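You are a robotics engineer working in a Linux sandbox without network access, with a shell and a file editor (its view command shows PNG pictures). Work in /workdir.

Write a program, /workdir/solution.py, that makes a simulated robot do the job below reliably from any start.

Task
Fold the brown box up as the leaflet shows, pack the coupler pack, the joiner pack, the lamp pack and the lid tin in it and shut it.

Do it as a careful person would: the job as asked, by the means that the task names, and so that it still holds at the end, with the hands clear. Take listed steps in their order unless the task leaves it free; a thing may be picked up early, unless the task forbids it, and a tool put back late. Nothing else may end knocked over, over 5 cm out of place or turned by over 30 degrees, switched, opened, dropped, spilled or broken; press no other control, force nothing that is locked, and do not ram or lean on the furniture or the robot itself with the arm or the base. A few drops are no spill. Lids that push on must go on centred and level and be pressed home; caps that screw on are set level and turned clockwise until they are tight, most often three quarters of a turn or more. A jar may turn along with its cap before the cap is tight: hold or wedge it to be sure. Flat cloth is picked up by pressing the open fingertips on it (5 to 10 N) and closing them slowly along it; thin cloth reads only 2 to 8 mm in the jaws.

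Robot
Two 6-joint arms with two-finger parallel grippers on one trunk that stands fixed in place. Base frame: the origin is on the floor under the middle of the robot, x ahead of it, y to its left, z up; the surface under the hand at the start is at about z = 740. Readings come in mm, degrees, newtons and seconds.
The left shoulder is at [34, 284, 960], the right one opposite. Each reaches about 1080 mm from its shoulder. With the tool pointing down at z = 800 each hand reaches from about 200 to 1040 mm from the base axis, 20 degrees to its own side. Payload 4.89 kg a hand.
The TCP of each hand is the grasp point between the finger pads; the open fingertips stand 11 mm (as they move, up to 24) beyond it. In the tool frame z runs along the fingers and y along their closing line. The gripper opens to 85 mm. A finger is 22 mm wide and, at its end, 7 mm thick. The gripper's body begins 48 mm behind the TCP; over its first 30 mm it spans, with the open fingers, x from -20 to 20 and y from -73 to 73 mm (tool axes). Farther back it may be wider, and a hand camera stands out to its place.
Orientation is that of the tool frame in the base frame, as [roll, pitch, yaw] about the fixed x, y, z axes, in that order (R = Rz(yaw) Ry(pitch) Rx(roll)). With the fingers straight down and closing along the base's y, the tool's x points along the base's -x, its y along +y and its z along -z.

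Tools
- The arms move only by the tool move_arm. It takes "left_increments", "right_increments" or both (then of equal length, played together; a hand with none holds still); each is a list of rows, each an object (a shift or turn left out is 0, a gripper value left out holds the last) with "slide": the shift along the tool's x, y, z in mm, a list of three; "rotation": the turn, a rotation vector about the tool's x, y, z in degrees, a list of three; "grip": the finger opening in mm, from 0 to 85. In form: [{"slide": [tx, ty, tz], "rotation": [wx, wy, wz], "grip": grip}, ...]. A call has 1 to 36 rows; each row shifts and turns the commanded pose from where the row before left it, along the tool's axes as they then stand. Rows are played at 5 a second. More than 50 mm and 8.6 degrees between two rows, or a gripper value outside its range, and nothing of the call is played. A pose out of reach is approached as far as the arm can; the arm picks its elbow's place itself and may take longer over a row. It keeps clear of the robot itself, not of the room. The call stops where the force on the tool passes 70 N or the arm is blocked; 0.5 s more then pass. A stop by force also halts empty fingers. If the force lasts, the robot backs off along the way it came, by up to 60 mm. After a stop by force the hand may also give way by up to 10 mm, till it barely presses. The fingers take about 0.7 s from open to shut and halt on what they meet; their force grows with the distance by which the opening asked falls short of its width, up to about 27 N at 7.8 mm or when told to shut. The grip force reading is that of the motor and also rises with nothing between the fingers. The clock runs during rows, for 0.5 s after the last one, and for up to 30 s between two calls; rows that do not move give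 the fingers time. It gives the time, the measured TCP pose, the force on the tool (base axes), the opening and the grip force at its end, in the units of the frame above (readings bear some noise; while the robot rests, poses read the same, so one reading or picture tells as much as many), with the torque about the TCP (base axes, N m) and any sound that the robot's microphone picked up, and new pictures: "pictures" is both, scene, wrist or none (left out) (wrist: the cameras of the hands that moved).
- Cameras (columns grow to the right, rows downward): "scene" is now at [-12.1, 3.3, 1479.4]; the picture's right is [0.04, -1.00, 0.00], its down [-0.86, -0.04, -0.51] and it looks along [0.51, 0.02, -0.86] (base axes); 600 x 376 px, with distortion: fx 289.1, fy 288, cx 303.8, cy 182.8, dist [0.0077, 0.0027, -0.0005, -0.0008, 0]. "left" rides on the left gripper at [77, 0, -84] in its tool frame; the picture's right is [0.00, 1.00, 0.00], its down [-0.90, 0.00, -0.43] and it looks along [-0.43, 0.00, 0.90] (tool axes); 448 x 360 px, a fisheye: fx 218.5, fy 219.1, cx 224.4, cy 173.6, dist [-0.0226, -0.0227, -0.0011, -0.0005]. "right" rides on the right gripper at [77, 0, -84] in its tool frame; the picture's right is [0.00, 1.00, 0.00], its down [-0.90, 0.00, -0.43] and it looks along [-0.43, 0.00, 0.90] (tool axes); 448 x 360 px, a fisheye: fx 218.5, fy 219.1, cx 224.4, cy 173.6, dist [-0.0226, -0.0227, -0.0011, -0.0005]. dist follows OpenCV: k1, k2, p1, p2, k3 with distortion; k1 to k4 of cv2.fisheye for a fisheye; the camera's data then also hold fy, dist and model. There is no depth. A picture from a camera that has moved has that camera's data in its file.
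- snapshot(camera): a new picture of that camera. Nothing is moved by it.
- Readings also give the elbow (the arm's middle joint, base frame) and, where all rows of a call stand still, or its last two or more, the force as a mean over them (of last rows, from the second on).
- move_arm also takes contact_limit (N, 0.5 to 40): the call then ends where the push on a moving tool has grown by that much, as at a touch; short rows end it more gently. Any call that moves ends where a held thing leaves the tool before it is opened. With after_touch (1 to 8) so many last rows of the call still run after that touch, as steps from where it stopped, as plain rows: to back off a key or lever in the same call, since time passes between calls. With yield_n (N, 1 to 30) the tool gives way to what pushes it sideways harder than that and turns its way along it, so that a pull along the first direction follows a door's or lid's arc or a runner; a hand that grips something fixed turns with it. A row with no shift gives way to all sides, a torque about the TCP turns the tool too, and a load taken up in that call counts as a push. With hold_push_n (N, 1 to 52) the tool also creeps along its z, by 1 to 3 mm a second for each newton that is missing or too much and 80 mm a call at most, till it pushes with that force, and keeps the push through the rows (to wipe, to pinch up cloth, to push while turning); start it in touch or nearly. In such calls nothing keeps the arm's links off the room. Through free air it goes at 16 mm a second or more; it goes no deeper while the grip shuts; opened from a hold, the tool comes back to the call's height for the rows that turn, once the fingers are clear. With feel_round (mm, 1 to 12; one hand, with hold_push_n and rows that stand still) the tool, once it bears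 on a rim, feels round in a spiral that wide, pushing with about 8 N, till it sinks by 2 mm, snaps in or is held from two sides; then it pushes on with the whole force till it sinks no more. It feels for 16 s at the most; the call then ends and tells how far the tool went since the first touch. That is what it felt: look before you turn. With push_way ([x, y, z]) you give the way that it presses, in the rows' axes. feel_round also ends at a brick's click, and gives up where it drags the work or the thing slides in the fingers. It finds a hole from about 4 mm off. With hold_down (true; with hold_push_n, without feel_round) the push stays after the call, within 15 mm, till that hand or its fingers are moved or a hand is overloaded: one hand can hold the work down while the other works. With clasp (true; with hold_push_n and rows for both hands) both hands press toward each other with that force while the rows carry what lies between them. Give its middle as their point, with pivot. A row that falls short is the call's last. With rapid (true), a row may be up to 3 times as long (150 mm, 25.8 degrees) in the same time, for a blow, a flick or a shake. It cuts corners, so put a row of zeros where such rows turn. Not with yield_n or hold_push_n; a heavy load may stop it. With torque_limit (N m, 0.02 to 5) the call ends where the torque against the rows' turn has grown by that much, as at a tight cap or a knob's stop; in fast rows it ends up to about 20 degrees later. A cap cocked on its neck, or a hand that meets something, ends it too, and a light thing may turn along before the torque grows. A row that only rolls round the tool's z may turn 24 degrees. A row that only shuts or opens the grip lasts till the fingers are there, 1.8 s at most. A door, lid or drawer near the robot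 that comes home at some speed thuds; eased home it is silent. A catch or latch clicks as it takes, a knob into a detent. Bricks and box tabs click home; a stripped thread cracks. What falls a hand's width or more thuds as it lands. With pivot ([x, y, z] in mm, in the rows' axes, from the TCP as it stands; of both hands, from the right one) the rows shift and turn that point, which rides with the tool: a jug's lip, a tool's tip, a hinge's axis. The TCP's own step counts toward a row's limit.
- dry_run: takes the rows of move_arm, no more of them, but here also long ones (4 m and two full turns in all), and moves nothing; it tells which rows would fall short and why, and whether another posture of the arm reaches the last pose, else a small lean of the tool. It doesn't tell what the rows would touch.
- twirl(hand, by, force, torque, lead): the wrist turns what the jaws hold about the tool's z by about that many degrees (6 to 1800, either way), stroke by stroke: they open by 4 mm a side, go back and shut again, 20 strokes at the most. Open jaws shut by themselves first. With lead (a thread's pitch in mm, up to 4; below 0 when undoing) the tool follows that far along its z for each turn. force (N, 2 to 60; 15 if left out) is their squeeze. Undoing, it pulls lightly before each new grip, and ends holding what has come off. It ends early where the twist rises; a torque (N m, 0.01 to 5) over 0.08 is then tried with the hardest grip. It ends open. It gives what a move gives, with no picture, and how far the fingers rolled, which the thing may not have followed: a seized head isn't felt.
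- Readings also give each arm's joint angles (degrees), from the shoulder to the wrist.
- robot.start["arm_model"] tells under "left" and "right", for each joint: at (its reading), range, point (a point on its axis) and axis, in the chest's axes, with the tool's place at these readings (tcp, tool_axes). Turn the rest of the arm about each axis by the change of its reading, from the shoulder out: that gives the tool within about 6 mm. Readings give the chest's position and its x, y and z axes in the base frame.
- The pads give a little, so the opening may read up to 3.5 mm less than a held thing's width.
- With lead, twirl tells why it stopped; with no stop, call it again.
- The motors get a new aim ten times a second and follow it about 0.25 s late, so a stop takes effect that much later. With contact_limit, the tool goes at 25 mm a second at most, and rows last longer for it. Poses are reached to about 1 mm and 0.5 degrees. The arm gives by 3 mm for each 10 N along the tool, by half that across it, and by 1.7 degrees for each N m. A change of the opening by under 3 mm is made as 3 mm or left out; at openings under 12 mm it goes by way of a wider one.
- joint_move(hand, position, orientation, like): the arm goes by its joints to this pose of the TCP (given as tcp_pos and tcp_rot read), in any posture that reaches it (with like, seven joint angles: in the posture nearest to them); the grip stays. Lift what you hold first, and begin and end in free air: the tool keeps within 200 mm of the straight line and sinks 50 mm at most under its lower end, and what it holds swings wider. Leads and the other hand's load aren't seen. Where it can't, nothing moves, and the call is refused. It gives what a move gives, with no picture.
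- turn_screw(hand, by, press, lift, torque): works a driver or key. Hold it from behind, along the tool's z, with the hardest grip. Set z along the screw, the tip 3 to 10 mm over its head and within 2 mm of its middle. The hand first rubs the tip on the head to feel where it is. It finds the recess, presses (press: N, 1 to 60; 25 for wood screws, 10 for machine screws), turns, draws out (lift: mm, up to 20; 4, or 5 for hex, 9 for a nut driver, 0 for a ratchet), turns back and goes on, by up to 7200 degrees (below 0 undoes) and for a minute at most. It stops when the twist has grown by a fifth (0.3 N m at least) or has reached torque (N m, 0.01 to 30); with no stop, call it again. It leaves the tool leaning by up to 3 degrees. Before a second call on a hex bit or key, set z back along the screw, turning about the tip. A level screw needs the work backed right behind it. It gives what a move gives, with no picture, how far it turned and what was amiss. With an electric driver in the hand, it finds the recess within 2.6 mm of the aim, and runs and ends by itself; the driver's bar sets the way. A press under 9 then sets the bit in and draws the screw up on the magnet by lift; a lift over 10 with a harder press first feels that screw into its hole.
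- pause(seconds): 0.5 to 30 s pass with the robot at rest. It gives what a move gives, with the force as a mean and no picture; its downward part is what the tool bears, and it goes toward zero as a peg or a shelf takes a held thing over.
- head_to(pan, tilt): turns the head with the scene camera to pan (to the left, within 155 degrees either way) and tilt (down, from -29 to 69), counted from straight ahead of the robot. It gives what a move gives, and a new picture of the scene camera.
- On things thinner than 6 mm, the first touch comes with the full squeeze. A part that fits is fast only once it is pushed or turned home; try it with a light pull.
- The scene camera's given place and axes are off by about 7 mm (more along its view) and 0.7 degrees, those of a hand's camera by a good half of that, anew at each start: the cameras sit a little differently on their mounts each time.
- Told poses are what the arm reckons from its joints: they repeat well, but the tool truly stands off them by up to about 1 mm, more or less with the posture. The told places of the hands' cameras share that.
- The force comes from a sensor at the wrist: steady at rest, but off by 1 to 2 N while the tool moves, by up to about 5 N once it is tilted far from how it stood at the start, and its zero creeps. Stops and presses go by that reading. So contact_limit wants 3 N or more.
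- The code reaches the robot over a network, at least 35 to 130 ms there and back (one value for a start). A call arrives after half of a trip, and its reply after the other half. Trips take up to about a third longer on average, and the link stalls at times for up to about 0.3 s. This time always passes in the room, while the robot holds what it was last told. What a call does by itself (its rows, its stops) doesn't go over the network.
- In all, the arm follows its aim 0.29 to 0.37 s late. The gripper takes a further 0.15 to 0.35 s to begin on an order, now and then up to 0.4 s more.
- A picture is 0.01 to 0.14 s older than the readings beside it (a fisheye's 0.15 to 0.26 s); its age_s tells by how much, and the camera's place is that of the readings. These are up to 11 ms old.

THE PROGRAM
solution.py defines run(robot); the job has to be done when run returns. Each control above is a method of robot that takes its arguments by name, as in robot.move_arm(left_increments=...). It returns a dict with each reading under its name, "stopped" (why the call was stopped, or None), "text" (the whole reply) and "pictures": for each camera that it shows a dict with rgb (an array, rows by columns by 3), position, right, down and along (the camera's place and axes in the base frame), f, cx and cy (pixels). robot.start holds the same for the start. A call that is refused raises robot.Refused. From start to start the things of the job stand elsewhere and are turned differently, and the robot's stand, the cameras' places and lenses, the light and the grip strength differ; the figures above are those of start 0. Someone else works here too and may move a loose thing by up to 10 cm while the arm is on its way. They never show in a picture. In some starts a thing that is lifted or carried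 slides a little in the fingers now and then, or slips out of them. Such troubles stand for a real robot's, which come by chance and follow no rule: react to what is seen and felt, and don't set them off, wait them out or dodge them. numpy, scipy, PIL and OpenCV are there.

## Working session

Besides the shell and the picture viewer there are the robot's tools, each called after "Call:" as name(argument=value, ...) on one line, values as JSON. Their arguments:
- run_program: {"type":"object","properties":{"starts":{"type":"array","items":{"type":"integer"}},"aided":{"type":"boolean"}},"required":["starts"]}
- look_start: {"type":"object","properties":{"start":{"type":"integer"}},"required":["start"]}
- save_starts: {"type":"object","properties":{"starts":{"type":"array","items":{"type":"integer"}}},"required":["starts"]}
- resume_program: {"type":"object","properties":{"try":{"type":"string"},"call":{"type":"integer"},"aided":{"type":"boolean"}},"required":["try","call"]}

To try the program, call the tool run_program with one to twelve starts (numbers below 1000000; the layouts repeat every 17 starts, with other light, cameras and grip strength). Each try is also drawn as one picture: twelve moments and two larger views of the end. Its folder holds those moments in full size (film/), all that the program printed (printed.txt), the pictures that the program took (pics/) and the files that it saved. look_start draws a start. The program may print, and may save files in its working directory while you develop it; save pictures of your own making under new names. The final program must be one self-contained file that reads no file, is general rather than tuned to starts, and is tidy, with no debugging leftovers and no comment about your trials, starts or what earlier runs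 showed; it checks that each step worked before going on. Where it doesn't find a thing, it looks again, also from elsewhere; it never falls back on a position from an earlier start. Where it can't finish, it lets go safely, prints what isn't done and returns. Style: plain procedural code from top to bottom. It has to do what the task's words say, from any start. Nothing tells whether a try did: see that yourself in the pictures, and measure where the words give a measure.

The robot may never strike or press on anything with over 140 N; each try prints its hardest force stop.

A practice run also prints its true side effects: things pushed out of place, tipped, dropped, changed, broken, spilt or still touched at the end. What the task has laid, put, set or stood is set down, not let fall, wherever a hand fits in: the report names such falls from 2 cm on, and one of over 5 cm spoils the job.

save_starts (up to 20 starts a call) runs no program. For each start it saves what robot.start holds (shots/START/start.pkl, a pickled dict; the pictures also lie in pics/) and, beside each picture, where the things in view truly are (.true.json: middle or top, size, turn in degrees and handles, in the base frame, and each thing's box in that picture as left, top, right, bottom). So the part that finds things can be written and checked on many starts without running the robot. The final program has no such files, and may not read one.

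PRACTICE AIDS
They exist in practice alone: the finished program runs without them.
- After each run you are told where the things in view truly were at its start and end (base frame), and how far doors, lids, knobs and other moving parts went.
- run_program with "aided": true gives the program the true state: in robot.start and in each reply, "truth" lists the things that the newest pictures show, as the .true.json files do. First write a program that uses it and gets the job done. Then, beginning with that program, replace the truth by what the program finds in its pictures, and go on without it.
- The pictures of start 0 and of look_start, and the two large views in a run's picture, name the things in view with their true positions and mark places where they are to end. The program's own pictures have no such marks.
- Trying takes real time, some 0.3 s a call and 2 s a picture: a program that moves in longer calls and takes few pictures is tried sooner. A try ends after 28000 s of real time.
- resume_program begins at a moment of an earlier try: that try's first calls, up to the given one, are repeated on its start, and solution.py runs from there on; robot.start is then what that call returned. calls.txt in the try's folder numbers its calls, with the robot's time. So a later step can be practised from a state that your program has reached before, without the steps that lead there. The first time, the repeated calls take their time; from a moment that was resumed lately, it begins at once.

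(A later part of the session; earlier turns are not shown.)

```bash
cd /workdir && cat src/b_see.py src/b_things.py
```

```text
# ---------------------------------------------------------------- cameras

def as_view(picture, camera):
    """A picture with its logarithmic brightness and two colour ratios."""
    log_rgb = np.log(picture['rgb'].astype(np.float32) + 3)
    tones = np.dstack([log_rgb[..., 1], log_rgb[..., 0] - log_rgb[..., 1], log_rgb[..., 2] - log_rgb[..., 1]])
    return dict(picture, camera=camera, tones=tones, smooth=cv2.GaussianBlur(tones, (0, 0), 1.2))


def look(*cameras):
    wait(0.5)
    return [as_view(S['robot'].snapshot(camera=camera)['pictures'][camera], camera) for camera in cameras]


def eye(view, mount=None):
    """A camera's true place and axes: those told, corrected by how it was found to sit on its mount."""
    mount = S['mount'][view['camera']] if mount is None else mount
    axes = np.column_stack([view['right'], view['down'], view['along']])
    return view['position'] + axes @ mount[:3], axes @ turn(mount[3:])


def project(view, points, mount=None):
    """Pixels of points given in the base frame; what the camera can't see comes out far off the picture."""
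    place, axes = eye(view, mount)
    x, y, z = np.moveaxis((points - place) @ axes, -1, 0)
    k = view['dist']
    if view['model'] == 'fisheye':
        r = np.hypot(x, y) + 1e-9
        t = np.arctan2(r, z)
        scale = np.where(t < 1.04, t * np.polyval([k[3], k[2], k[1], k[0], 1], t * t), 50) / r
        a, b = x * scale, y * scale
    else:
        x, y = np.clip(x / np.maximum(z, 1), -2, 2), np.clip(y / np.maximum(z, 1), -2, 2)
        r2 = x * x + y * y
        scale = np.polyval([k[4], k[1], k[0], 1], r2)
        a = x * scale + 2 * k[2] * x * y + k[3] * (r2 + 2 * x * x)
        b = y * scale + 2 * k[3] * x * y + k[2] * (r2 + 2 * y * y)
    return np.stack([view['cx'] + view['f'] * a, view['cy'] + view['fy'] * b], -1)


def sample(image, pixels):
    """An image's values at a two-dimensional array of pixels; nan off the picture."""
    pixels = pixels.astype(np.float32)
    return cv2.remap(image, pixels[..., 0], pixels[..., 1], cv2.INTER_LINEAR,
                     borderMode=cv2.BORDER_CONSTANT, borderValue=[np.nan] * 4)


def plane(centre, half, cell, height=0.0):
    """A square grid of points level with the table, in the base frame: x by row, y by column."""
    steps = np.arange(-half, half + cell / 2, cell)
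    x, y = np.meshgrid(centre[0] + steps, centre[1] + steps, indexing='ij')
    return np.dstack([x, y, np.full_like(x, TABLE + height)])


def wood_tones(view):
    """The table top's brightness and colour in this picture."""
    tones = sample(view['smooth'], project(view, plane(S['origin'], 320, 8))).reshape(-1, 3)
    tones = tones[(tones[:, 1] > 0) & (tones[:, 1] < 0.4) & (tones[:, 2] < -0.2) & (tones[:, 0] > 3.4)]
    return np.median(tones, 0) if len(tones) > 20 else np.array([4.9, 0.17, -0.4])


def card_image(view):
    """How much like card, as against wood, each pixel is; nan where it is neither. This mix of colours hides the grain."""
    if 'card' not in view:
        wood = wood_tones(view)
        light, red, blue = np.moveaxis(view['smooth'] - wood, -1, 0)
        brown = (light > -1.5) & (red > -0.11) & (red < 0.3) & (blue > -0.5) & (blue < 0.22)
        brown = ndimage.binary_erosion(ndimage.binary_closing(brown, iterations=1), iterations=1)
        view['card'] = np.where(brown, (view['tones'] - wood) @ np.float32([-0.5, 2, 1]), np.nan).astype(np.float32)
    return view['card']


# ---------------------------------------------------------------- finding the box

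def mirrored(half):
    return half + [(u, -v) for u, v in half[::-1]]


def blank_panels():
    """The flat blank's panels: the one each hangs on, a point of its crease, the way it points and its outline."""
    panels = {
        'floor': (None, (0, 0), 0, mirrored([(-59.3, 91.5), (59.3, 91.5)])),
        'front': ('floor', (-59.3, 0), 180, mirrored([(-104.3, 91.5), (-59.3, 91.5)])),
        'top': ('front', (-104.3, 0), 180, mirrored([(-111, 88), (-104.3, 88)])),
        'inner': ('top', (-111, 0), 180, mirrored([(-153, 86), (-111, 88)])),
        'back': ('floor', (59.3, 0), 0, mirrored([(59.3, 91.5), (104.3, 91.5)])),
        'lid': ('back', (104.3, 0), 0, mirrored([(104.3, 89), (212.4, 89)])),
        'flap': ('lid', (212.4, 0), 0, mirrored([(212.4, 82), (249, 70.5)])),
    }
    for s in (1, -1):
        def side_of(outline):
            return [(u, v * s) for u, v in outline]
        panels['side', s] = ('floor', (0, 91.5 * s), 90 * s, side_of([(-55.7, 91.5), (-55.7, 136), (55.7, 136), (55.7, 91.5)]))
        panels['wing', s] = ('lid', (0, 87.5 * s), 90 * s, side_of([(111, 87.5), (118, 101), (125, 109), (140, 118), (153, 123.8), (192.5, 123.8), (205, 87.5)]))
        panels['ear', s, -1] = (('side', s), (-55.7, 0), 180, side_of([(-55.7, 93.5), (-55.7, 134), (-92, 134), (-113, 125), (-113, 93.5)]))
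        panels['ear', s, 1] = (('side', s), (55.7, 0), 0, side_of([(55.7, 93.5), (55.7, 134), (88, 134), (108.5, 124.5), (108.5, 93.5)]))
        panels['tab', s] = ('inner', (-153, 0), 180, side_of([(-153, 31), (-153, 67), (-156, 67), (-156, 31)]))
    return panels


def slabs(angles):
    """The corners of each panel's two faces in the box's frame, with the creases folded by these angles."""
    frames, corners = {None: (np.eye(3), np.zeros(3))}, {}
    for name, (parent, hinge, out, outline) in blank_panels().items():
        R, t = frames[parent]
        fold, hinge = turn(np.cross(unit(out), UP) * angles.get(name, 0)), np.array([*hinge, 1.5])
        R, t = frames[name] = R @ fold, t + R @ (hinge - fold @ hinge)
        corners[name] = np.array([(u, v, z) for z in (0, 3) for u, v in outline]) @ R.T + t
    return corners


def placed(points, box):
    return points @ rz(box[2]).T + [box[0], box[1], TABLE]


def shadows(view, box, angles):
    """Each panel as this camera sees it against the table: its outline there, and the corners that make it, in the box's frame."""
    lamp = (eye(view)[0] - [box[0], box[1], TABLE]) @ rz(box[2])
    outlines = []
    for corners in slabs(angles).values():
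        flat = lamp[:2] + (corners[:, :2] - lamp[:2]) * lamp[2] / np.maximum(lamp[2] - corners[:, 2:], 10)
        order = cv2.convexHull(flat.astype(np.float32), returnPoints=False)[:, 0]
        outlines.append((flat[order], corners[order]))
    return outlines


def silhouette(view, box, angles):
    """Short pieces of the box's outline as this camera sees it, each as five points in a row; and the ways out from them."""
    outlines, pieces, marks, ways = shadows(view, box, angles), [], [], []
    for flat, corners in outlines:
        for a, b, p, q in zip(flat, np.roll(flat, -1, 0), corners, np.roll(corners, -1, 0)):
            count = int(np.linalg.norm(q - p) / 11)
            out = np.array([b[1] - a[1], a[0] - b[0], 0]) / max(np.linalg.norm(b - a), 1e-6)
            for k in (np.arange(count * 5).reshape(-1, 5, 1) + 1) / (count * 5 + 1):
                pieces.append(p + k * (q - p))
                marks.append(a + k[2] * (b - a))
                ways.append(out)
    pieces, marks, ways = np.array(pieces), np.array(marks), np.array(ways)
    free = np.ones(len(pieces), bool)
    for flat, _ in outlines:
        edge = np.roll(flat, -1, 0) - flat
        for reach in (1.0, 6.0):
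            to = (marks + reach * ways[:, :2])[:, None] - flat
            free &= ~(edge[:, 0] * to[..., 1] > edge[:, 1] * to[..., 0]).all(1)
    if angles.get('top', 0) > 60 and angles.get('lid', 0) < 60:
        # The locked front wall's top is as light as the wood: what shows of it is its inner edge.
        pieces[(pieces[:, :, 0] < -57).all(1) & (pieces[:, :, 2] > 44).all(1)] += [8.2, 0, 0]
    return pieces[free], ways[free]


def match_edges(view, box, angles, reach):
    """Look across each piece of the outline, up to `reach` mm either way, for the step from card to wood.

    Behind a raised edge the wood may lie in shadow, so there the step may go either way.
    Returns the pieces' middles, the picture's normals there, and where along these the steps are."""
    pieces, ways = silhouette(view, box, angles)
    pixels = project(view, placed(pieces, box))
    along = pixels[:, 4] - pixels[:, 0]
    normal = along[:, ::-1] * [1, -1] / np.maximum(np.linalg.norm(along, axis=1), 1e-6)[:, None]
    scale = ((project(view, placed(pieces[:, 2] + ways, box)) - pixels[:, 2]) * normal).sum(1)
    normal *= np.sign(scale)[:, None]
    limit = np.clip(np.abs(scale) * reach, 2.5, 16)
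    steps = np.arange(-20, 20.1, 0.5)
    spots = pixels[:, :, None] + normal[:, None, None] * steps[:, None]
    profile = sample(card_image(view), spots.reshape(len(pieces), -1, 2)).reshape(len(pieces), 5, -1).mean(1)
    fall = -ndimage.gaussian_filter1d(profile, 2.0, axis=1, order=1, truncate=2.5) * 5
    seen = np.isfinite(fall[:, len(steps) // 2]) & (np.abs(scale) > 0.15)
    fall = np.nan_to_num(np.maximum(fall, -0.6 * fall * (pieces[:, 2, 2:] > 15)))
    nearness = np.where(np.abs(steps) <= limit[:, None], 1 - 0.4 * (steps / limit[:, None]) ** 2, 0)
    peaks = fall * (fall == ndimage.maximum_filter1d(fall, 3, axis=1))
    best = np.clip(np.argmax(peaks * nearness, 1), 1, len(steps) - 2)
    before, peak, after = (fall[np.arange(len(pieces)), best + j] for j in (-1, 0, 1))
    shift = steps[best] + 0.25 * np.clip((before - after) / np.minimum(before - 2 * peak + after, -1e-6), -1, 1)
    found = seen & (peak > 0.06) & (np.abs(shift) <= limit)
    return {'points': pieces[found, 2], 'normal': normal[found], 'seen': seen.sum(),
            'goal': (pixels[found, 2] * normal[found]).sum(1) + shift[found]}


def misses(view, edges, box, mount=None):
    """By how many pixels the outline misses the edges that were matched to it."""
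    return (project(view, placed(edges['points'], box), mount) * edges['normal']).sum(1) - edges['goal']


def evidence(views, box, angles):
    """How many pieces of the outline the pictures bear out, and how many they show at all."""
    edges = [match_edges(view, box, angles, 3) for view in views]
    found = sum(np.exp(-(misses(view, e, box) / 2) ** 2).sum() for view, e in zip(views, edges))
    return found, max(sum(e['seen'] for e in edges), 30)


def contrast(view, box, angles, panel):
    """How well steps in brightness bear out the edges of one panel, be it seen against card or against wood."""
    light = view['tones'][..., 0]
    light = np.where(np.isfinite(card_image(view)) | (light > wood_tones(view)[0]), light, np.nan).astype(np.float32)
    corners, merit = shadows(view, box, angles)[list(blank_panels()).index(panel)][1], 0.0
    for p, q in zip(corners, np.roll(corners, -1, 0)):
        pixels = project(view, placed(np.linspace(p, q, 11)[1:-1], box))
        along = pixels[-1] - pixels[0]
        if np.linalg.norm(q - p) > 15 and np.linalg.norm(along) > 8:
            profiles = sample(light, pixels[:, None] + np.arange(-4, 5)[:, None] * along[::-1] * [1, -1] / np.linalg.norm(along))
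            profiles = profiles[np.isfinite(profiles).all(1)]
            if len(profiles) > 3:
                step = np.abs((profiles[:, 3:] - profiles[:, :-3]).mean(0)).max()
                merit += np.linalg.norm(q - p) * len(profiles) / 100 * (min(step / 0.25, 1) - 0.5)
    return merit


def fit_box(views, box, angles, reach=10, calibrate=False):
    """Fit the box's outline to edges up to `reach` mm off it, and with `calibrate` the cameras' mounts too.

    Returns the share of its visible outline that was found where it should be, and the box's pose."""
    cameras = sorted({view['camera'] for view in views}) if calibrate else []
    x = np.concatenate([box] + [S['mount'][camera] for camera in cameras])
    expected = np.concatenate([box, np.zeros(6 * len(cameras))])
    spread = np.array([6, 6, 3] + [4, 4, 4, 0.5, 0.5, 0.5] * len(cameras))

    def errors(y):
        mounts = dict(zip(cameras, y[3:].reshape(-1, 6)))
        seen = [misses(view, e, y[:3], mounts.get(view['camera'])) for view, e in zip(views, edges)]
        return np.concatenate(seen + [0.7 * (y - expected) / spread])

    for span in [span for span in (10, 6, 3, 2) if span <= reach]:
        edges = [match_edges(view, x[:3], angles, span) for view in views]
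        x = least_squares(errors, x, loss='cauchy', f_scale=0.23 * span, x_scale=spread, max_nfev=15).x
        S['mount'].update(zip(cameras, x[3:].reshape(-1, 6)))
    found, seen = evidence(views, x[:3], angles)
    return found / seen, tuple(x[:3])


def search_box(views, angles, centre, reach, headings):
    """The rough pose in which the box's outline matches the pictures best, within `reach` mm of a place."""
    cell, half = 3.0, 300
    grid = plane(centre, cell * round(reach / cell) + half, cell)
    slopes = []
    for view in views:
        card = sample(card_image(view), project(view, grid))
        known = np.isfinite(card).astype(np.float32)
        card = cv2.GaussianBlur(np.nan_to_num(card), (0, 0), 1) / np.maximum(cv2.GaussianBlur(known, (0, 0), 1), 1e-3)
        slope = np.dstack(np.gradient(card)) * cv2.erode(known, None)[..., None]
        slopes.append((slope / (np.linalg.norm(slope, axis=2, keepdims=True) + 0.025)).astype(np.float32))
    best = (-np.inf, None)
    for heading in headings:
        score = 0
        for view, slope in zip(views, slopes):
            shape = np.zeros((201, 201), np.float32)
            for flat, _ in shadows(view, (centre[0], centre[1], heading), angles):
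                cells = (flat @ rz(heading)[:2, :2].T + half) / cell
                cv2.fillConvexPoly(shape, np.int32(np.clip(cells[:, ::-1], -2000, 2000) * 16), 1, shift=4)
            score = score + cv2.matchTemplate(slope, np.dstack(np.gradient(cv2.GaussianBlur(shape, (0, 0), 1.2))), cv2.TM_CCORR)
        i, j = np.unravel_index(np.argmax(score), score.shape)
        best = max(best, (score[i, j], (*grid[i + 100, j + 100, :2], wrap(heading))))
    return np.array(best[1])


# ---------------------------------------------------------------- finding the things

THINGS = {
    'coupler pack': {'colour': 'red', 'size': (62, 40, 19), 'slot': (27, 35)},
    'lid tin': {'colour': 'white', 'size': (45, 45, 18), 'slot': (27, -41)},
    'joiner pack': {'colour': 'blue', 'size': (60, 36, 18), 'slot': (-21, 36)},
    'lamp pack': {'colour': 'green', 'size': (52, 38, 19), 'slot': (-21, -39)},
}


def colours(view):
    """Which pixels are red, blue, green, white or brown, judged against the table's own colour."""
    if 'colours' not in view:
        light, red, blue = np.moveaxis(cv2.GaussianBlur(view['tones'], (0, 0), 0.7) - wood_tones(view), -1, 0)
        warm, cool = 0.84 * red + 0.54 * blue, 0.84 * blue - 0.54 * red
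        bar = (0.65 if view['camera'] == 'scene' else 1) + np.clip(-0.4 * light - 0.25, 0, 0.6)
        found = {'red': warm > 0.26 * bar, 'blue': cool > 0.28 + 0.2 * bar}
        found['green'] = (warm < -0.17 * bar) & (cool > 0.05) & ~found['blue']
        plain = ~(found['red'] | found['blue'] | found['green'])
        found['white'] = plain & (cool > 0.125) & (light > -1)
        found['brown'] = plain & (cool <= 0.125) & (light > -1.8)
        view['colours'] = {colour: mask.astype(np.float32) for colour, mask in found.items()}
    return view['colours']


def spot_thing(view, name, centre, reach, lift=0.0):
    """Look for a thing within `reach` mm of a place, its underside `lift` mm over the table.

    Returns how good the sighting is and the thing's pose (x, y, heading) in the base frame, or None."""
    colour, (length, breadth, height) = THINGS[name]['colour'], THINGS[name]['size']
    cell = 1.0 if reach < 60 else 2.0
    grid = plane(centre, reach + 60, cell, lift + height * (1 if colour == 'white' else 0.5))
    pixels = project(view, grid)
    maps = {key: np.nan_to_num(sample(mask, pixels)) for key, mask in colours(view).items()}
    radius = np.hypot(*np.ogrid[-56:57:cell, -56:57:cell])

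    def mean(image, inner, outer):
        ring = np.float32((radius >= inner) & (radius <= outer))
        return cv2.filter2D(image, -1, ring / ring.sum())

    own, white = maps[colour], maps['white']
    if colour == 'white':
        score = 2 * (mean(own - 2 * (maps['red'] + maps['blue'] + maps['green']), 0, 22) - mean(own, 25, 32)) - 0.9
    else:
        score = np.minimum(4 * mean(own, 0, 32), mean(own + white, 0, 26)) - 2 * mean(own, 46, 56)
    score *= (mean(maps['brown'], 28, 56) > 0.22) & (np.linalg.norm(grid[..., :2] - centre[:2], axis=2) <= reach)
    peak = np.unravel_index(np.argmax(score), score.shape)
    if score[peak] < 0.5:
        return None
    sight = grid[peak] - eye(view)[0]
    merit = score[peak] - np.linalg.norm(sight) / 2000
    if colour == 'white':
        return merit, (*grid[peak][:2], 0.0)
    border = (own > 0.5) & (np.linalg.norm(grid - grid[peak], axis=2) < 50)
    label = (white > 0.5) & (ndimage.distance_transform_edt(~border) * cell < 14)
    parts, _ = ndimage.label(border | label if np.linalg.norm(sight) > 300 else border)
    areas = np.bincount(parts.ravel())[1:]
    middle, sides, heading = cv2.minAreaRect(np.float32(grid[np.isin(parts, 1 + np.flatnonzero(areas > 0.08 * areas.max()))][:, :2]))
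    if not (length - 10 < max(sides) < length + 28 and breadth - 10 < min(sides) < breadth + 28):
        return None
    middle = middle - unit(bearing(sight))[:2] * breadth * height / (4 * -sight[2])
    return merit, (*middle, heading + 90 * (sides[1] > sides[0]))


def sight_thing(views, name, centre, reach):
    """Take the best sighting of a thing as its pose. Returns whether there was one."""
    sightings = [sighting for view in views if (sighting := spot_thing(view, name, centre, reach))]
    if sightings:
        S['things'][name] = np.array(max(sightings)[1])
    return bool(sightings)


def thing(name):
    """A thing's place and heading in the box's frame."""
    x, y, heading = S['things'][name]
    return to_box([x, y, TABLE]), heading - S['box'][2]


def rim(name):
    """Points round a thing's top edge, in the box's frame."""
    (place, heading), (length, breadth, height) = thing(name), THINGS[name]['size']
    ring = np.array([unit(a) for a in range(0, 360, 9)])
    if length > breadth:
        ring /= np.abs(ring).max(1, keepdims=True)
    return place + (ring * [length / 2, breadth / 2, 0]) @ rz(heading).T + UP * height


def panel_points(angles):
    """Points along the edges and diagonals of the box's panels, in its own frame."""
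    k = np.linspace(0, 1, 19)[:, None, None]
    return np.concatenate([(corners + k * (np.roll(corners, shift, 0) - corners)).reshape(-1, 3)
                           for corners in slabs(angles).values() for shift in (1, 2)])


# ---------------------------------------------------------------- looking

def look_down(hand, place, side):
    """A picture from 300 mm over a place in the box's frame, with the camera on this side of the hand (base frame)."""
    camera = side - S['box'][2]
    R = tool(camera, camera, 5)
    lens = np.array([place[0], place[1], 300.0]) + 69 * unit(camera)
    travel(hand, lens - R @ [77, 0, -84 - finger_reach(85)], R, 85, 40)
    return look(hand)[0]


def survey():
    """Find the flat blank and the things, and learn from the blank how the cameras sit on their mounts."""
    for attempt in range(4):
        if attempt:
            park(*HANDS)
            note(S['robot'].head_to(pan=(0, 15, -15)[attempt - 1], tilt=55))
        S['mount'] = {camera: np.zeros(6) for camera in HANDS + ('scene',)}
        scene, views = look('scene')[0], []
        rough = search_box([scene], {}, (520, 0), 300, range(0, 360, 4))
        set_box(rough)
        for hand, side in (('left', 1), ('right', -1)):
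            park(other(hand))
            views += [look_down(hand, (45, 0), a * side) for a in (60, 150, 240)]
        box = search_box(views, {}, rough, 45, rough[2] + np.arange(-8, 9, 2))
        for _ in range(2):
            share, box = fit_box(views, box, {}, calibrate=True)
        log('survey', round(share, 2), np.array(box), S['mount']['left'], S['mount']['right'])
        if share > 0.5 and min(fit_box([view], box, {})[0] for view in views) > 0.4:
            set_box(box)
            S['mount']['scene'][:3] = np.append(box[:2] - rough[:2], 0) @ eye(scene)[1]
            S['survey'] = views + [scene]
            for name in THINGS:
                if not sight_thing(S['survey'], name, S['origin'], 480):
                    search_for(name)
                compare(name)
            return
    raise RuntimeError('the flat box was not found')


def find_box():
    """Look at the box with both hands' cameras and set its frame anew. Returns by how far it has moved."""
    old = S['box']
    for attempt in range(3):
        views = S['views'] = look(*HANDS)
        share, box = max(fit_box(views, old, S['angles'], reach) for reach in (3, 10))
        if share < 0.6:
            rough = search_box(views + look('scene'), S['angles'], old, 130 + 100 * attempt, old[2] + np.arange(-44, 45, 4))
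            rival, elsewhere = fit_box(views, rough, S['angles'])
            log('    rival', round(share, 2), round(rival, 2), elsewhere - old)
            if rival > share + 0.05:
                share, box = rival, elsewhere
        if share > 0.35:
            set_box((box[0], box[1], old[2] + wrap(box[2] - old[2])))
            compare('box', share, old)
            for name in set(S['things']) - S['packed'] - {S['carried']}:
                sight_thing(views, name, S['things'][name], 120)
            return np.linalg.norm((S['box'] - old) * [1, 1, 2.5]) + 100 * attempt
        if S['carried']:
            break
        park(*HANDS)
    raise RuntimeError('the box was lost from sight')


def best_fold(choices, panel=None):
    """Which of these sets of crease angles the last pictures bear out best, going by the box's outline and by one panel's edges."""
    merits = []
    for choice in choices:
        angles = {**S['angles'], **choice}
        found, seen = evidence(S['views'], S['box'], angles)
        merits.append(found - seen / 2 + sum(contrast(view, S['box'], angles, panel) for view in S['views'] if panel))
    log('    folds', *choices[0], np.round(merits).astype(int))
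    merits[0] += 3
    best = choices[int(np.argmax(merits))]
    S['angles'].update(best)
    return best


def search_for(name):
    """Look for a thing all over the table: from the head and the parked hands first, then from above, place by place."""
    park(*HANDS)
    if sight_thing(look('scene', *HANDS), name, S['origin'], 480):
        return
    for x, y in [(0, 0), (-100, 230), (120, 230), (-100, -230), (120, -230)]:
        hand, spot = 'left' if y >= 0 else 'right', S['origin'] + [x, y, 0]
        park(other(hand))
        if sight_thing([look_down(hand, to_box(spot), 180)], name, spot, 260):
            return
    raise RuntimeError(f'the {name} was not found')
```

```bash
cd /workdir && cat src/c_fold.py
```

```text
# ---------------------------------------------------------------- folding

def hover(hand, place, R, opening):
    """Bring the hand over a place on the box and look at the box from there, till it stays where it was seen last."""
    for _ in range(4):
        travel(hand, (place[0], place[1], S['clear']), R, opening, 40)
        if find_box() < 8:
            return
    raise RuntimeError('the box does not stay in one place')


def stand_up(hand, place, R, angles):
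    """Let go of the box and check from over a place on it that these panels stand at about these angles."""
    S['angles'].update(angles)
    park(hand, other(hand))
    hover(hand, place, R, 20)
    return all([best_fold([{panel: a} for a in (angle, 55, 38, 19, 0)], panel)[panel] == angle for panel, angle in angles.items()])


def hold_box(holder, spot, held, newtons, hand, place, R, opening):
    """Pin the box to the table at a spot with one hand, and bring the other over its place of work.

    A thing that lies there is put aside first."""
    spot = np.array(spot, float)
    for _ in range(6):
        park(hand)
        hover(holder, spot, held, 20)
        travel(holder, spot + UP * 25, held, 20)
        move(holder, [(spot + UP * 7, held, 20)], 8)
        bear_down(holder, newtons)
        say('hold', holder)
        hover(hand, place, R, opening)
        room = {name: room_for_hand(rim(name), (*place, 0), bearing(R[:, 0]), opening) for name in THINGS}
        nearest = min(room, key=room.get)
        if room[nearest] < S['margin']:
            S['margin'] = 6
            clear_away(nearest)
        elif np.linalg.norm(tip(holder) - spot - UP * 3) < 8:
            return
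    raise RuntimeError('the box could not be held down with room to work on it')


def catch_edge(hand, edge, out, R, opening, preload, standoff):
    """Set the fingertips on the table beside an edge and press their sides against it.

    Returns the place aimed at and the place where the edge was felt, or None if no edge was felt."""
    n = unit(out)
    p = np.array([edge[0], edge[1], 0.0]) + standoff * n
    travel(hand, p + UP * 50, R, opening)
    if move(hand, [(p + UP * 30, R, opening), (p + UP * 6, R, opening)], 5, contact_limit=6):
        say('blocked', hand)
        S['margin'] = 25
        return None
    move(hand, [(p + UP * 4, R, opening)])
    free = force(hand)
    p = p - UP * 0.5
    for _ in range(5):
        move(hand, [(p, R, opening)])
        if (force(hand) - free)[2] > 1.5:
            break
        p = p - UP * 0.8
    p = p - (standoff - 10) * n
    for _ in range(7):
        move(hand, [(p, R, opening)], 4)
        push = (force(hand) - free) @ n
        if push > preload - 1.5:
            say(f'catch, edge off {(tip(hand) - 11 * n - [edge[0], edge[1], 0]) @ n:.1f}', hand)
            return p, tip(hand) - 11 * n
        p = p - n * min(3, (preload - push) / 3)
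    say('no edge', hand)
    move(hand, [(p + 20 * n + UP * 3, R, opening)])
    return None


def lift_panel(hand, hinge, out, length, R, opening, preload, end=80, standoff=16):
    """Break a flat panel's crease by carrying its edge up on the sides of the fingers.

    Returns where the hinge was felt to be, or None if the edge wasn't caught."""
    n = unit(out)
    caught = catch_edge(hand, np.array([hinge[0], hinge[1], 0.0]) + n * length, out, R, opening, preload, standoff)
    if not caught:
        rise(hand)
        return None
    p, edge = caught
    arc = [p - n * length * (1 - cosd(a)) + UP * length * sind(a) for a in np.linspace(0, end, int(end / 6) + 1)[1:]]
    move(hand, [(q, R, opening) for q in arc], 20)
    say('lifted', hand)
    move(hand, [(arc[-1] + 8 * n + 8 * UP, R, opening), (p + 10 * n + UP * (length + 5), R, opening)], 15)
    return edge - n * length


def overfold(hand, hinge, out, length, R, opening, start, end, dwell, overlap=12, height=0.0):
    """Push a raised panel well past upright and hold it there, so that it springs back to about upright."""
    n, foot = unit(out), np.array([hinge[0], hinge[1], height])

    def at(a):
        if a <= 90:
            return foot + n * (length * cosd(a) + 1.5 * sind(a) + 11) + UP * (length * sind(a) - overlap)
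        r = length - overlap
        return foot + n * (r * cosd(a) + 1.5 * sind(a) + 11) + UP * (1.5 + r * sind(a) - 1.5 * cosd(a))

    behind = foot + n * (length + 16)
    move(hand, [(behind + UP * (length + 5), R, opening), (behind + UP * max(2, length * sind(start) - overlap), R, opening)])
    move(hand, [(at(a), R, opening) for a in np.linspace(start, end, int((end - start) / 8) + 2)], 15)
    wait(dwell)
    say('overfolded', hand)
    back = [at(a) for a in np.linspace(end, 0.4 * end, 8)[1:]]
    move(hand, [(q, R, opening) for q in back + [back[-1] + 8 * n + 40 * UP]], 15)


def fold_up(hand, panel, angle, hinge, out, length, R, opening, preload, end, dwell, overlap):
    """Fold a panel up from the table. Returns whether it stands."""
    inside = hinge - 30 * unit(out)[:2]
    if S['angles'].get(panel, 0) < 25:
        hinge = lift_panel(hand, hinge, out, length, R, opening, preload)
    if hinge is not None:
        overfold(hand, hinge, out, length, R, opening, 38, end, dwell, overlap)
    return stand_up(hand, inside, R, {panel: angle})


def hold_for_side(s):
    """The hand from the far side pins the floor, so that the other is free to work on side s."""
    hand, holder, spot = S['hand'][s], S['hand'][-s], (0, -45 * s, 3)
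    R = facing(hand, (0, 130 * s, 0), 90 * s)
    hold_box(holder, spot, facing(holder, spot, -90 * s, -90 * s, 15), 27, hand, (0, 152 * s), R, 50)
    return hand, R


def fold_side(s):
    hand, R = hold_for_side(s)
    return fold_up(hand, ('side', s), 81, (0, 91.5 * s), 90 * s, 45, R, 50, 11, 138, 15, 12)


def sweep_ear(hand, camera, s, e, end=157):
    """Sweep the ear at the front (e = -1) or back (e = 1) end of side s inward."""

    def at(a, gap=0):
        along, n = np.array([cosd(a), -sind(a)]), np.array([sind(a), cosd(a)])
        c = np.array([55.7, 93.5]) + 35 * along + n * (1.5 + 11 * abs(n[1]) + 10 * abs(n[0]) + gap)
        return np.array([e * c[0], s * c[1], 12.0]), tool(camera, bearing([e * n[0], s * n[1]]), 9 * cosd(a) + 9), 0

    p, R, _ = at(0, 14)
    travel(hand, p + UP * 58, R, 0)
    move(hand, [(p, R, 0)] + [at(a) for a in np.linspace(0, end, 17)], 15)
    wait(3)
    say('ear', hand)
    p, R, _ = at(end - 30)
    move(hand, [at(end - 15), (p, R, 0), (p + UP * 58, R, 0)], 20)


def true_up_side(hand, R, s):
    """Folding the ears drags the side outward; push it upright again."""
    travel(hand, (0, 125 * s, 70), R, 30)
    move(hand, [((0, 125 * s, 33), R, 30), ((0, 111 * s, 33), R, 30)], 15)
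    move(hand, [((0, 102.5 * s, 33), R, 30)], 5)
    move(hand, [((0, 120 * s, 35), R, 30), ((0, 125 * s, 70), R, 30)], 15)


def fold_ears(s):
    hand, R = hold_for_side(s)
    for e in (-1, 1):
        sweep_ear(hand, bearing(R[:, 0]), s, e)
    true_up_side(hand, R, s)
    return stand_up(hand, (0, 60 * s), R, {('side', s): 81, ('ear', s, -1): 88, ('ear', s, 1): 88})


def hold_for_front(place, opening):
    m = S['mirror']
    hand, holder, spot = S['hand'][-m], S['hand'][m], (20, 12 * m, 3)
    R = facing(hand, (-140, 0, 0), 180)
    hold_box(holder, spot, facing(holder, spot, 45 * m, 45 * m, 22), 42, hand, place, R, opening)
    return hand, R


def crease_front():
    """Fold the inner wall over, then raise the front wall as far as it stays by itself.

    The edge is carried on too tight an arc: that keeps the narrow wall top on the table, and the outer crease gives."""
    hand, R = hold_for_front((-168, 0), 36)
    if not S['angles'].get('inner'):
        hinge = lift_panel(hand, (-115, 0), 180, 37, R, 36, 13)
        if hinge is None:
            return False
        overfold(hand, (hinge[0] + 5, 0), 180, 41, R, 36, 25, 165, 5, height=4)
        dbg('inner')
    lift_panel(hand, (-59.3, 0), 180, 51, R, 36, 9)
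    S['angles'].update({'front': 38, 'top': 8, 'inner': 82})
    park(hand)
    find_box()
    return best_fold([{'front': 38, 'top': 8, 'inner': 82}, {'front': 0, 'top': 8, 'inner': 82},
                      {'front': 0, 'top': 0, 'inner': 0}])['front'] > 0


def pinch_front():
    """Take the front wall and the inner wall between the jaws, and pinch them together over the ears."""
    m = S['mirror']
    hand, v = S['hand'][-m], -15 * m
    camera = bearing(facing(hand, (-60, v, 0), -90 * m, 180, 30)[:, 0])

    def at(u, z, lean, opening):
        """The pose with the outer fingertip at (u, z)."""
        return np.array([u + opening / 2 * cosd(lean), v, z + opening / 2 * sind(lean)]), tool(camera, 180, lean), opening

    def scoop(a, lean, opening):
        r, depth = (36, 0) if 90 - a <= lean else (53, 17)
        return at(-59.3 - r * cosd(a) - 1.5 * sind(a) + depth * sind(lean),
                  1.5 + r * sind(a) - 1.5 * cosd(a) - depth * cosd(lean), lean, opening)

    p, R, opening = at(-103, 14, 30, 74)
    travel(hand, p - R[:, 2] * 60, R, opening)
    move(hand, [(p, R, opening)], 15)
    say('straddle', hand)
    move(hand, [scoop(a, np.interp(a, [35, 80], [30, 42]), np.interp(a, [35, 80], [74, 62])) for a in range(35, 90, 6)])
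    say('scooped', hand)
    for stage in [(-62, 35, 42, 40), (-62, 35, 33, 38), (-62, 35, 19, 33), (-61.5, 34, 3, 26), (-61.3, 27, 0, 21),
                  (-61, 22, 0, 16), (-61, 19, 0, 12), (-61, 17, 0, 8), (-60, 16, 0, 3), (-59.5, 14.5, 0, 0)]:
        move(hand, [at(*stage)], 4)
        say(f'{stage}', hand)
        if np.linalg.norm(force(hand)) > 32:
            return False
    return width(hand) < 14


def press_tabs_home():
    """One hand presses on top of the front wall while the other eases its pinch, till the tabs click into the floor."""
    m = S['mirror']
    pincher, hand = S['hand'][-m], S['hand'][m]
    place, held = aimed(hand)
    move(hand, [((place[0], place[1], 90), held, 20)], 20)
    u, v = tip(pincher)[0] - 0.5, 65 * m
    R = facing(hand, (u, v, 50), 90 * m, 90 * m, 25)
    move(hand, [((20, 80 * m, 90), R, 0), ((u, v, 80), R, 0), ((u, v, 60), R, 0)], 20)
    move(hand, [((u, v, 53), R, 0)], 4)
    for newtons in (44, 52, 52):
        bear_down(hand, newtons)
        say(f'press clicks {S["clicks"]}', hand, pincher)
        for opening in (6, 9, 12, 0):
            if S['clicks'] < 2:
                grip(pincher, opening)
                say(f'grip {opening} clicks {S["clicks"]}', hand, pincher)
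        if S['clicks'] >= 2:
            break
    move(hand, [((u, v, 80), R, 0)])


def roll_front():
    """Bring the front wall upright and lock the inner wall down over the ears. Returns whether the tabs clicked home."""
    hand, _ = hold_for_front((-125, 0), 36)
    S['clicks'] = 0
    if pinch_front():
        press_tabs_home()
    place, R = tip(hand), aimed(hand)[1]
    move(hand, [(place, R, 28)])
    move(hand, [((place[0], place[1], 70), R, 28)])
    locked = {'front': 89.5, 'top': 80, 'inner': 99, ('side', 1): 89, ('side', -1): 89}
    S['angles'].update(locked)
    park(*HANDS)
    find_box()
    sprung = [{'front': front, 'top': top, 'inner': 90} for front in (40, 55, 70) for top in (10, 45)]
    return best_fold([locked] + sprung) == locked and S['clicks'] >= 2


def fold_flap():
    """The flap is left a little short of upright: its springback against the inner wall is what keeps the lid shut."""
    m = S['mirror']
    hand, holder = S['hand'][m], S['hand'][-m]
    spot, R = (120, 0, 3), facing(hand, (240, 0, 0), 180)
    hold_box(holder, spot, facing(holder, spot, 180, 180, 25), 40, hand, (264, 0), R, 36)
    return fold_up(hand, 'flap', 80, (212.4, 0), 0, 36.2, R, 36, 14, 140, 10, 9)


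def fold_wing(s):
    hand, holder = S['hand'][s], S['hand'][-s]
    spot, R = (160, -35 * s, 3), facing(hand, (172, 120 * s, 0), 90 * s)
    hold_box(holder, spot, facing(holder, spot, -90 * s, -90 * s, 15), 32, hand, (172, 139 * s), R, 14)
    return fold_up(hand, ('wing', s), 94, (172, 87.5 * s), 90 * s, 35.7, R, 14, 11, 168, 3, 9)


SHUT = {'back': 88, 'lid': 92}
LID_POSES = [(back, 4) for back in range(0, 67, 6)] + [(50, 30), (52, 55), (70, 55), (85, 55), (87, 70), (88, 80)]


def behind_lid(back, lid, r, R, opening):
    """The pose in which the fingers bear on the lid's outside, r from its hinge, with the back wall and lid so folded."""
    t, lean = back + lid, np.degrees(np.arctan2(-R[0, 2], -R[2, 2]))
    along, n = np.array([cosd(t), 0, sind(t)]), np.array([sind(t), 0, -cosd(t)])
    p = np.array([59.3 + 45 * cosd(back), 0, 1.5 + 45 * sind(back)]) + r * along + 1.5 * n
    if t < 90 - lean:
        p, n = p + (108 - r) * (along - [sind(lean), 0, cosd(lean)]), np.array([cosd(lean), 0, -sind(lean)])
    return p + n * (11 * abs(n @ R[:, 0]) + 7 * abs(n @ R[:, 1])), R, opening


def see_lid():
    """Draw both hands back, the one behind the lid first, and see how the back wall and the lid stand."""
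    park(S['hand'][S['mirror']], S['hand'][-S['mirror']])
    for _ in range(2):
        find_box()
        best = best_fold([SHUT] + [{'back': back, 'lid': lid} for back, lid in LID_POSES])
    return best


def raise_back_wall():
    """Carry the lid up till the back wall has been upright; it springs back halfway, which leaves the box open to pack."""
    m = S['mirror']
    hand, holder = S['hand'][m], S['hand'][-m]
    spot, R = (0, -10 * m, 3), facing(hand, (200, 0, 0), 180)
    hold_box(holder, spot, facing(holder, spot, 180, 180, 18), 35, hand, (240, 0), R, 36)
    if S['angles'].get('back', 0) < 10 and lift_panel(hand, (59.3, 0), 0, 154.6, R, 36, 9, end=62, standoff=26) is None:
        return False
    S['clear'] = 165
    dbg('back lifted')
    p, R, _ = behind_lid(15, 0, 92, tool(bearing(R[:, 0]), 0, 25), 36)
    move(hand, [((235, 0, 140), R, 36), ((235, 0, p[2] + 25), R, 36), (p + [15, 0, 0], R, 36)], 25)
    move(hand, [behind_lid(b, 0, 92, R, 36) for b in range(15, 91, 5)], 20)
    wait(8)
    say('back up', hand)
    move(hand, [behind_lid(b, 0, 92, R, 36) for b in range(85, 29, -5)], 20)
    S['angles'].update({'back': 42, 'lid': 5})
    return see_lid()['back'] >= 30


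def push_lid_over():
    """One hand pushes the lid over. The other first keeps the box from sliding, then tucks the flap in."""
    m = S['mirror']
    hand, guide = S['hand'][m], S['hand'][-m]
    upright = facing(guide, (-72, 0, 0), 180)
    aside = tool(bearing(upright[:, 0]), -90 * m, 22)
    camera = bearing(facing(hand, (100, 0, 100), 40 * m)[:, 0])

    def at(back, lid, r=72, lean=32):
        p, R, _ = behind_lid(back, lid, r, tool(camera, 35 * m, lean), 0)
        return p + [0, 6 * m, 0], R, 0

    def guide_at(u, z):
        return (u, -6 * m, z), aside, 0

    park(hand)
    hover(guide, (-90, 0), upright, 60)
    travel(guide, (-84, 0, 60), upright, 60)
    move(guide, [((-84, 0, 38), upright, 60), ((-72.5, 0, 38), upright, 60)], 8)
    p, R, _ = at(30, 0, 92)
    travel(hand, p + [22, 0, 25], R, 0)
    move(hand, [(p + [8, 0, 0], R, 0)] + [at(b, 0, 92) for b in range(30, 80, 10)] + [at(90, 0)], 15)
    move(hand, [at(90, lid) for lid in (10, 20, 30, 40, 50, 55)])
    say('lid 55', hand, guide)
    move(guide, [((-76, 0, 40), upright, 60), ((-76, 0, 55), upright, 30), guide_at(-76, 54.5)], 5)
    move(hand, [at(90, 64)], 4)
    free = force(hand)
    for u, lid in [(-58.5, 70), (-58.5, 76), (-61.5, 80)]:
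        move(guide, [guide_at(u, 54.5)], 4)
        move(hand, [at(90, lid)], 4)
        say(f'lid {lid}', hand, guide)
        if np.linalg.norm(force(hand) - free) > 14:
            return False
    move(guide, [guide_at(-68, 57), ((-120, -70 * m, 90), aside, 0)], 15)
    dbg('guide off', guide)
    move(hand, [at(90, lid, 72, lean) for lid, lean in [(82, 24), (85, 16), (88, 8), (90, 0)]], 4)
    place, R = aimed(hand)
    free = force(hand)
    for z in (44, 40, 37, 35, 33):
        move(hand, [((place[0], place[1], z), R, 0)], 3)
        say(f'press {z}', hand)
        if (force(hand) - free)[2] > 21:
            break
    wait(15)
    dbg('pressed', hand)
    move(hand, [((place[0], place[1], 50), R, 0)], 2)
    move(hand, [((place[0], place[1], 70), R, 0)], 5)
    return True


def shut_lid():
    pushed = push_lid_over()
    S['angles'].update(SHUT if pushed else {'back': 52, 'lid': 55})
    return see_lid() == SHUT and pushed
```

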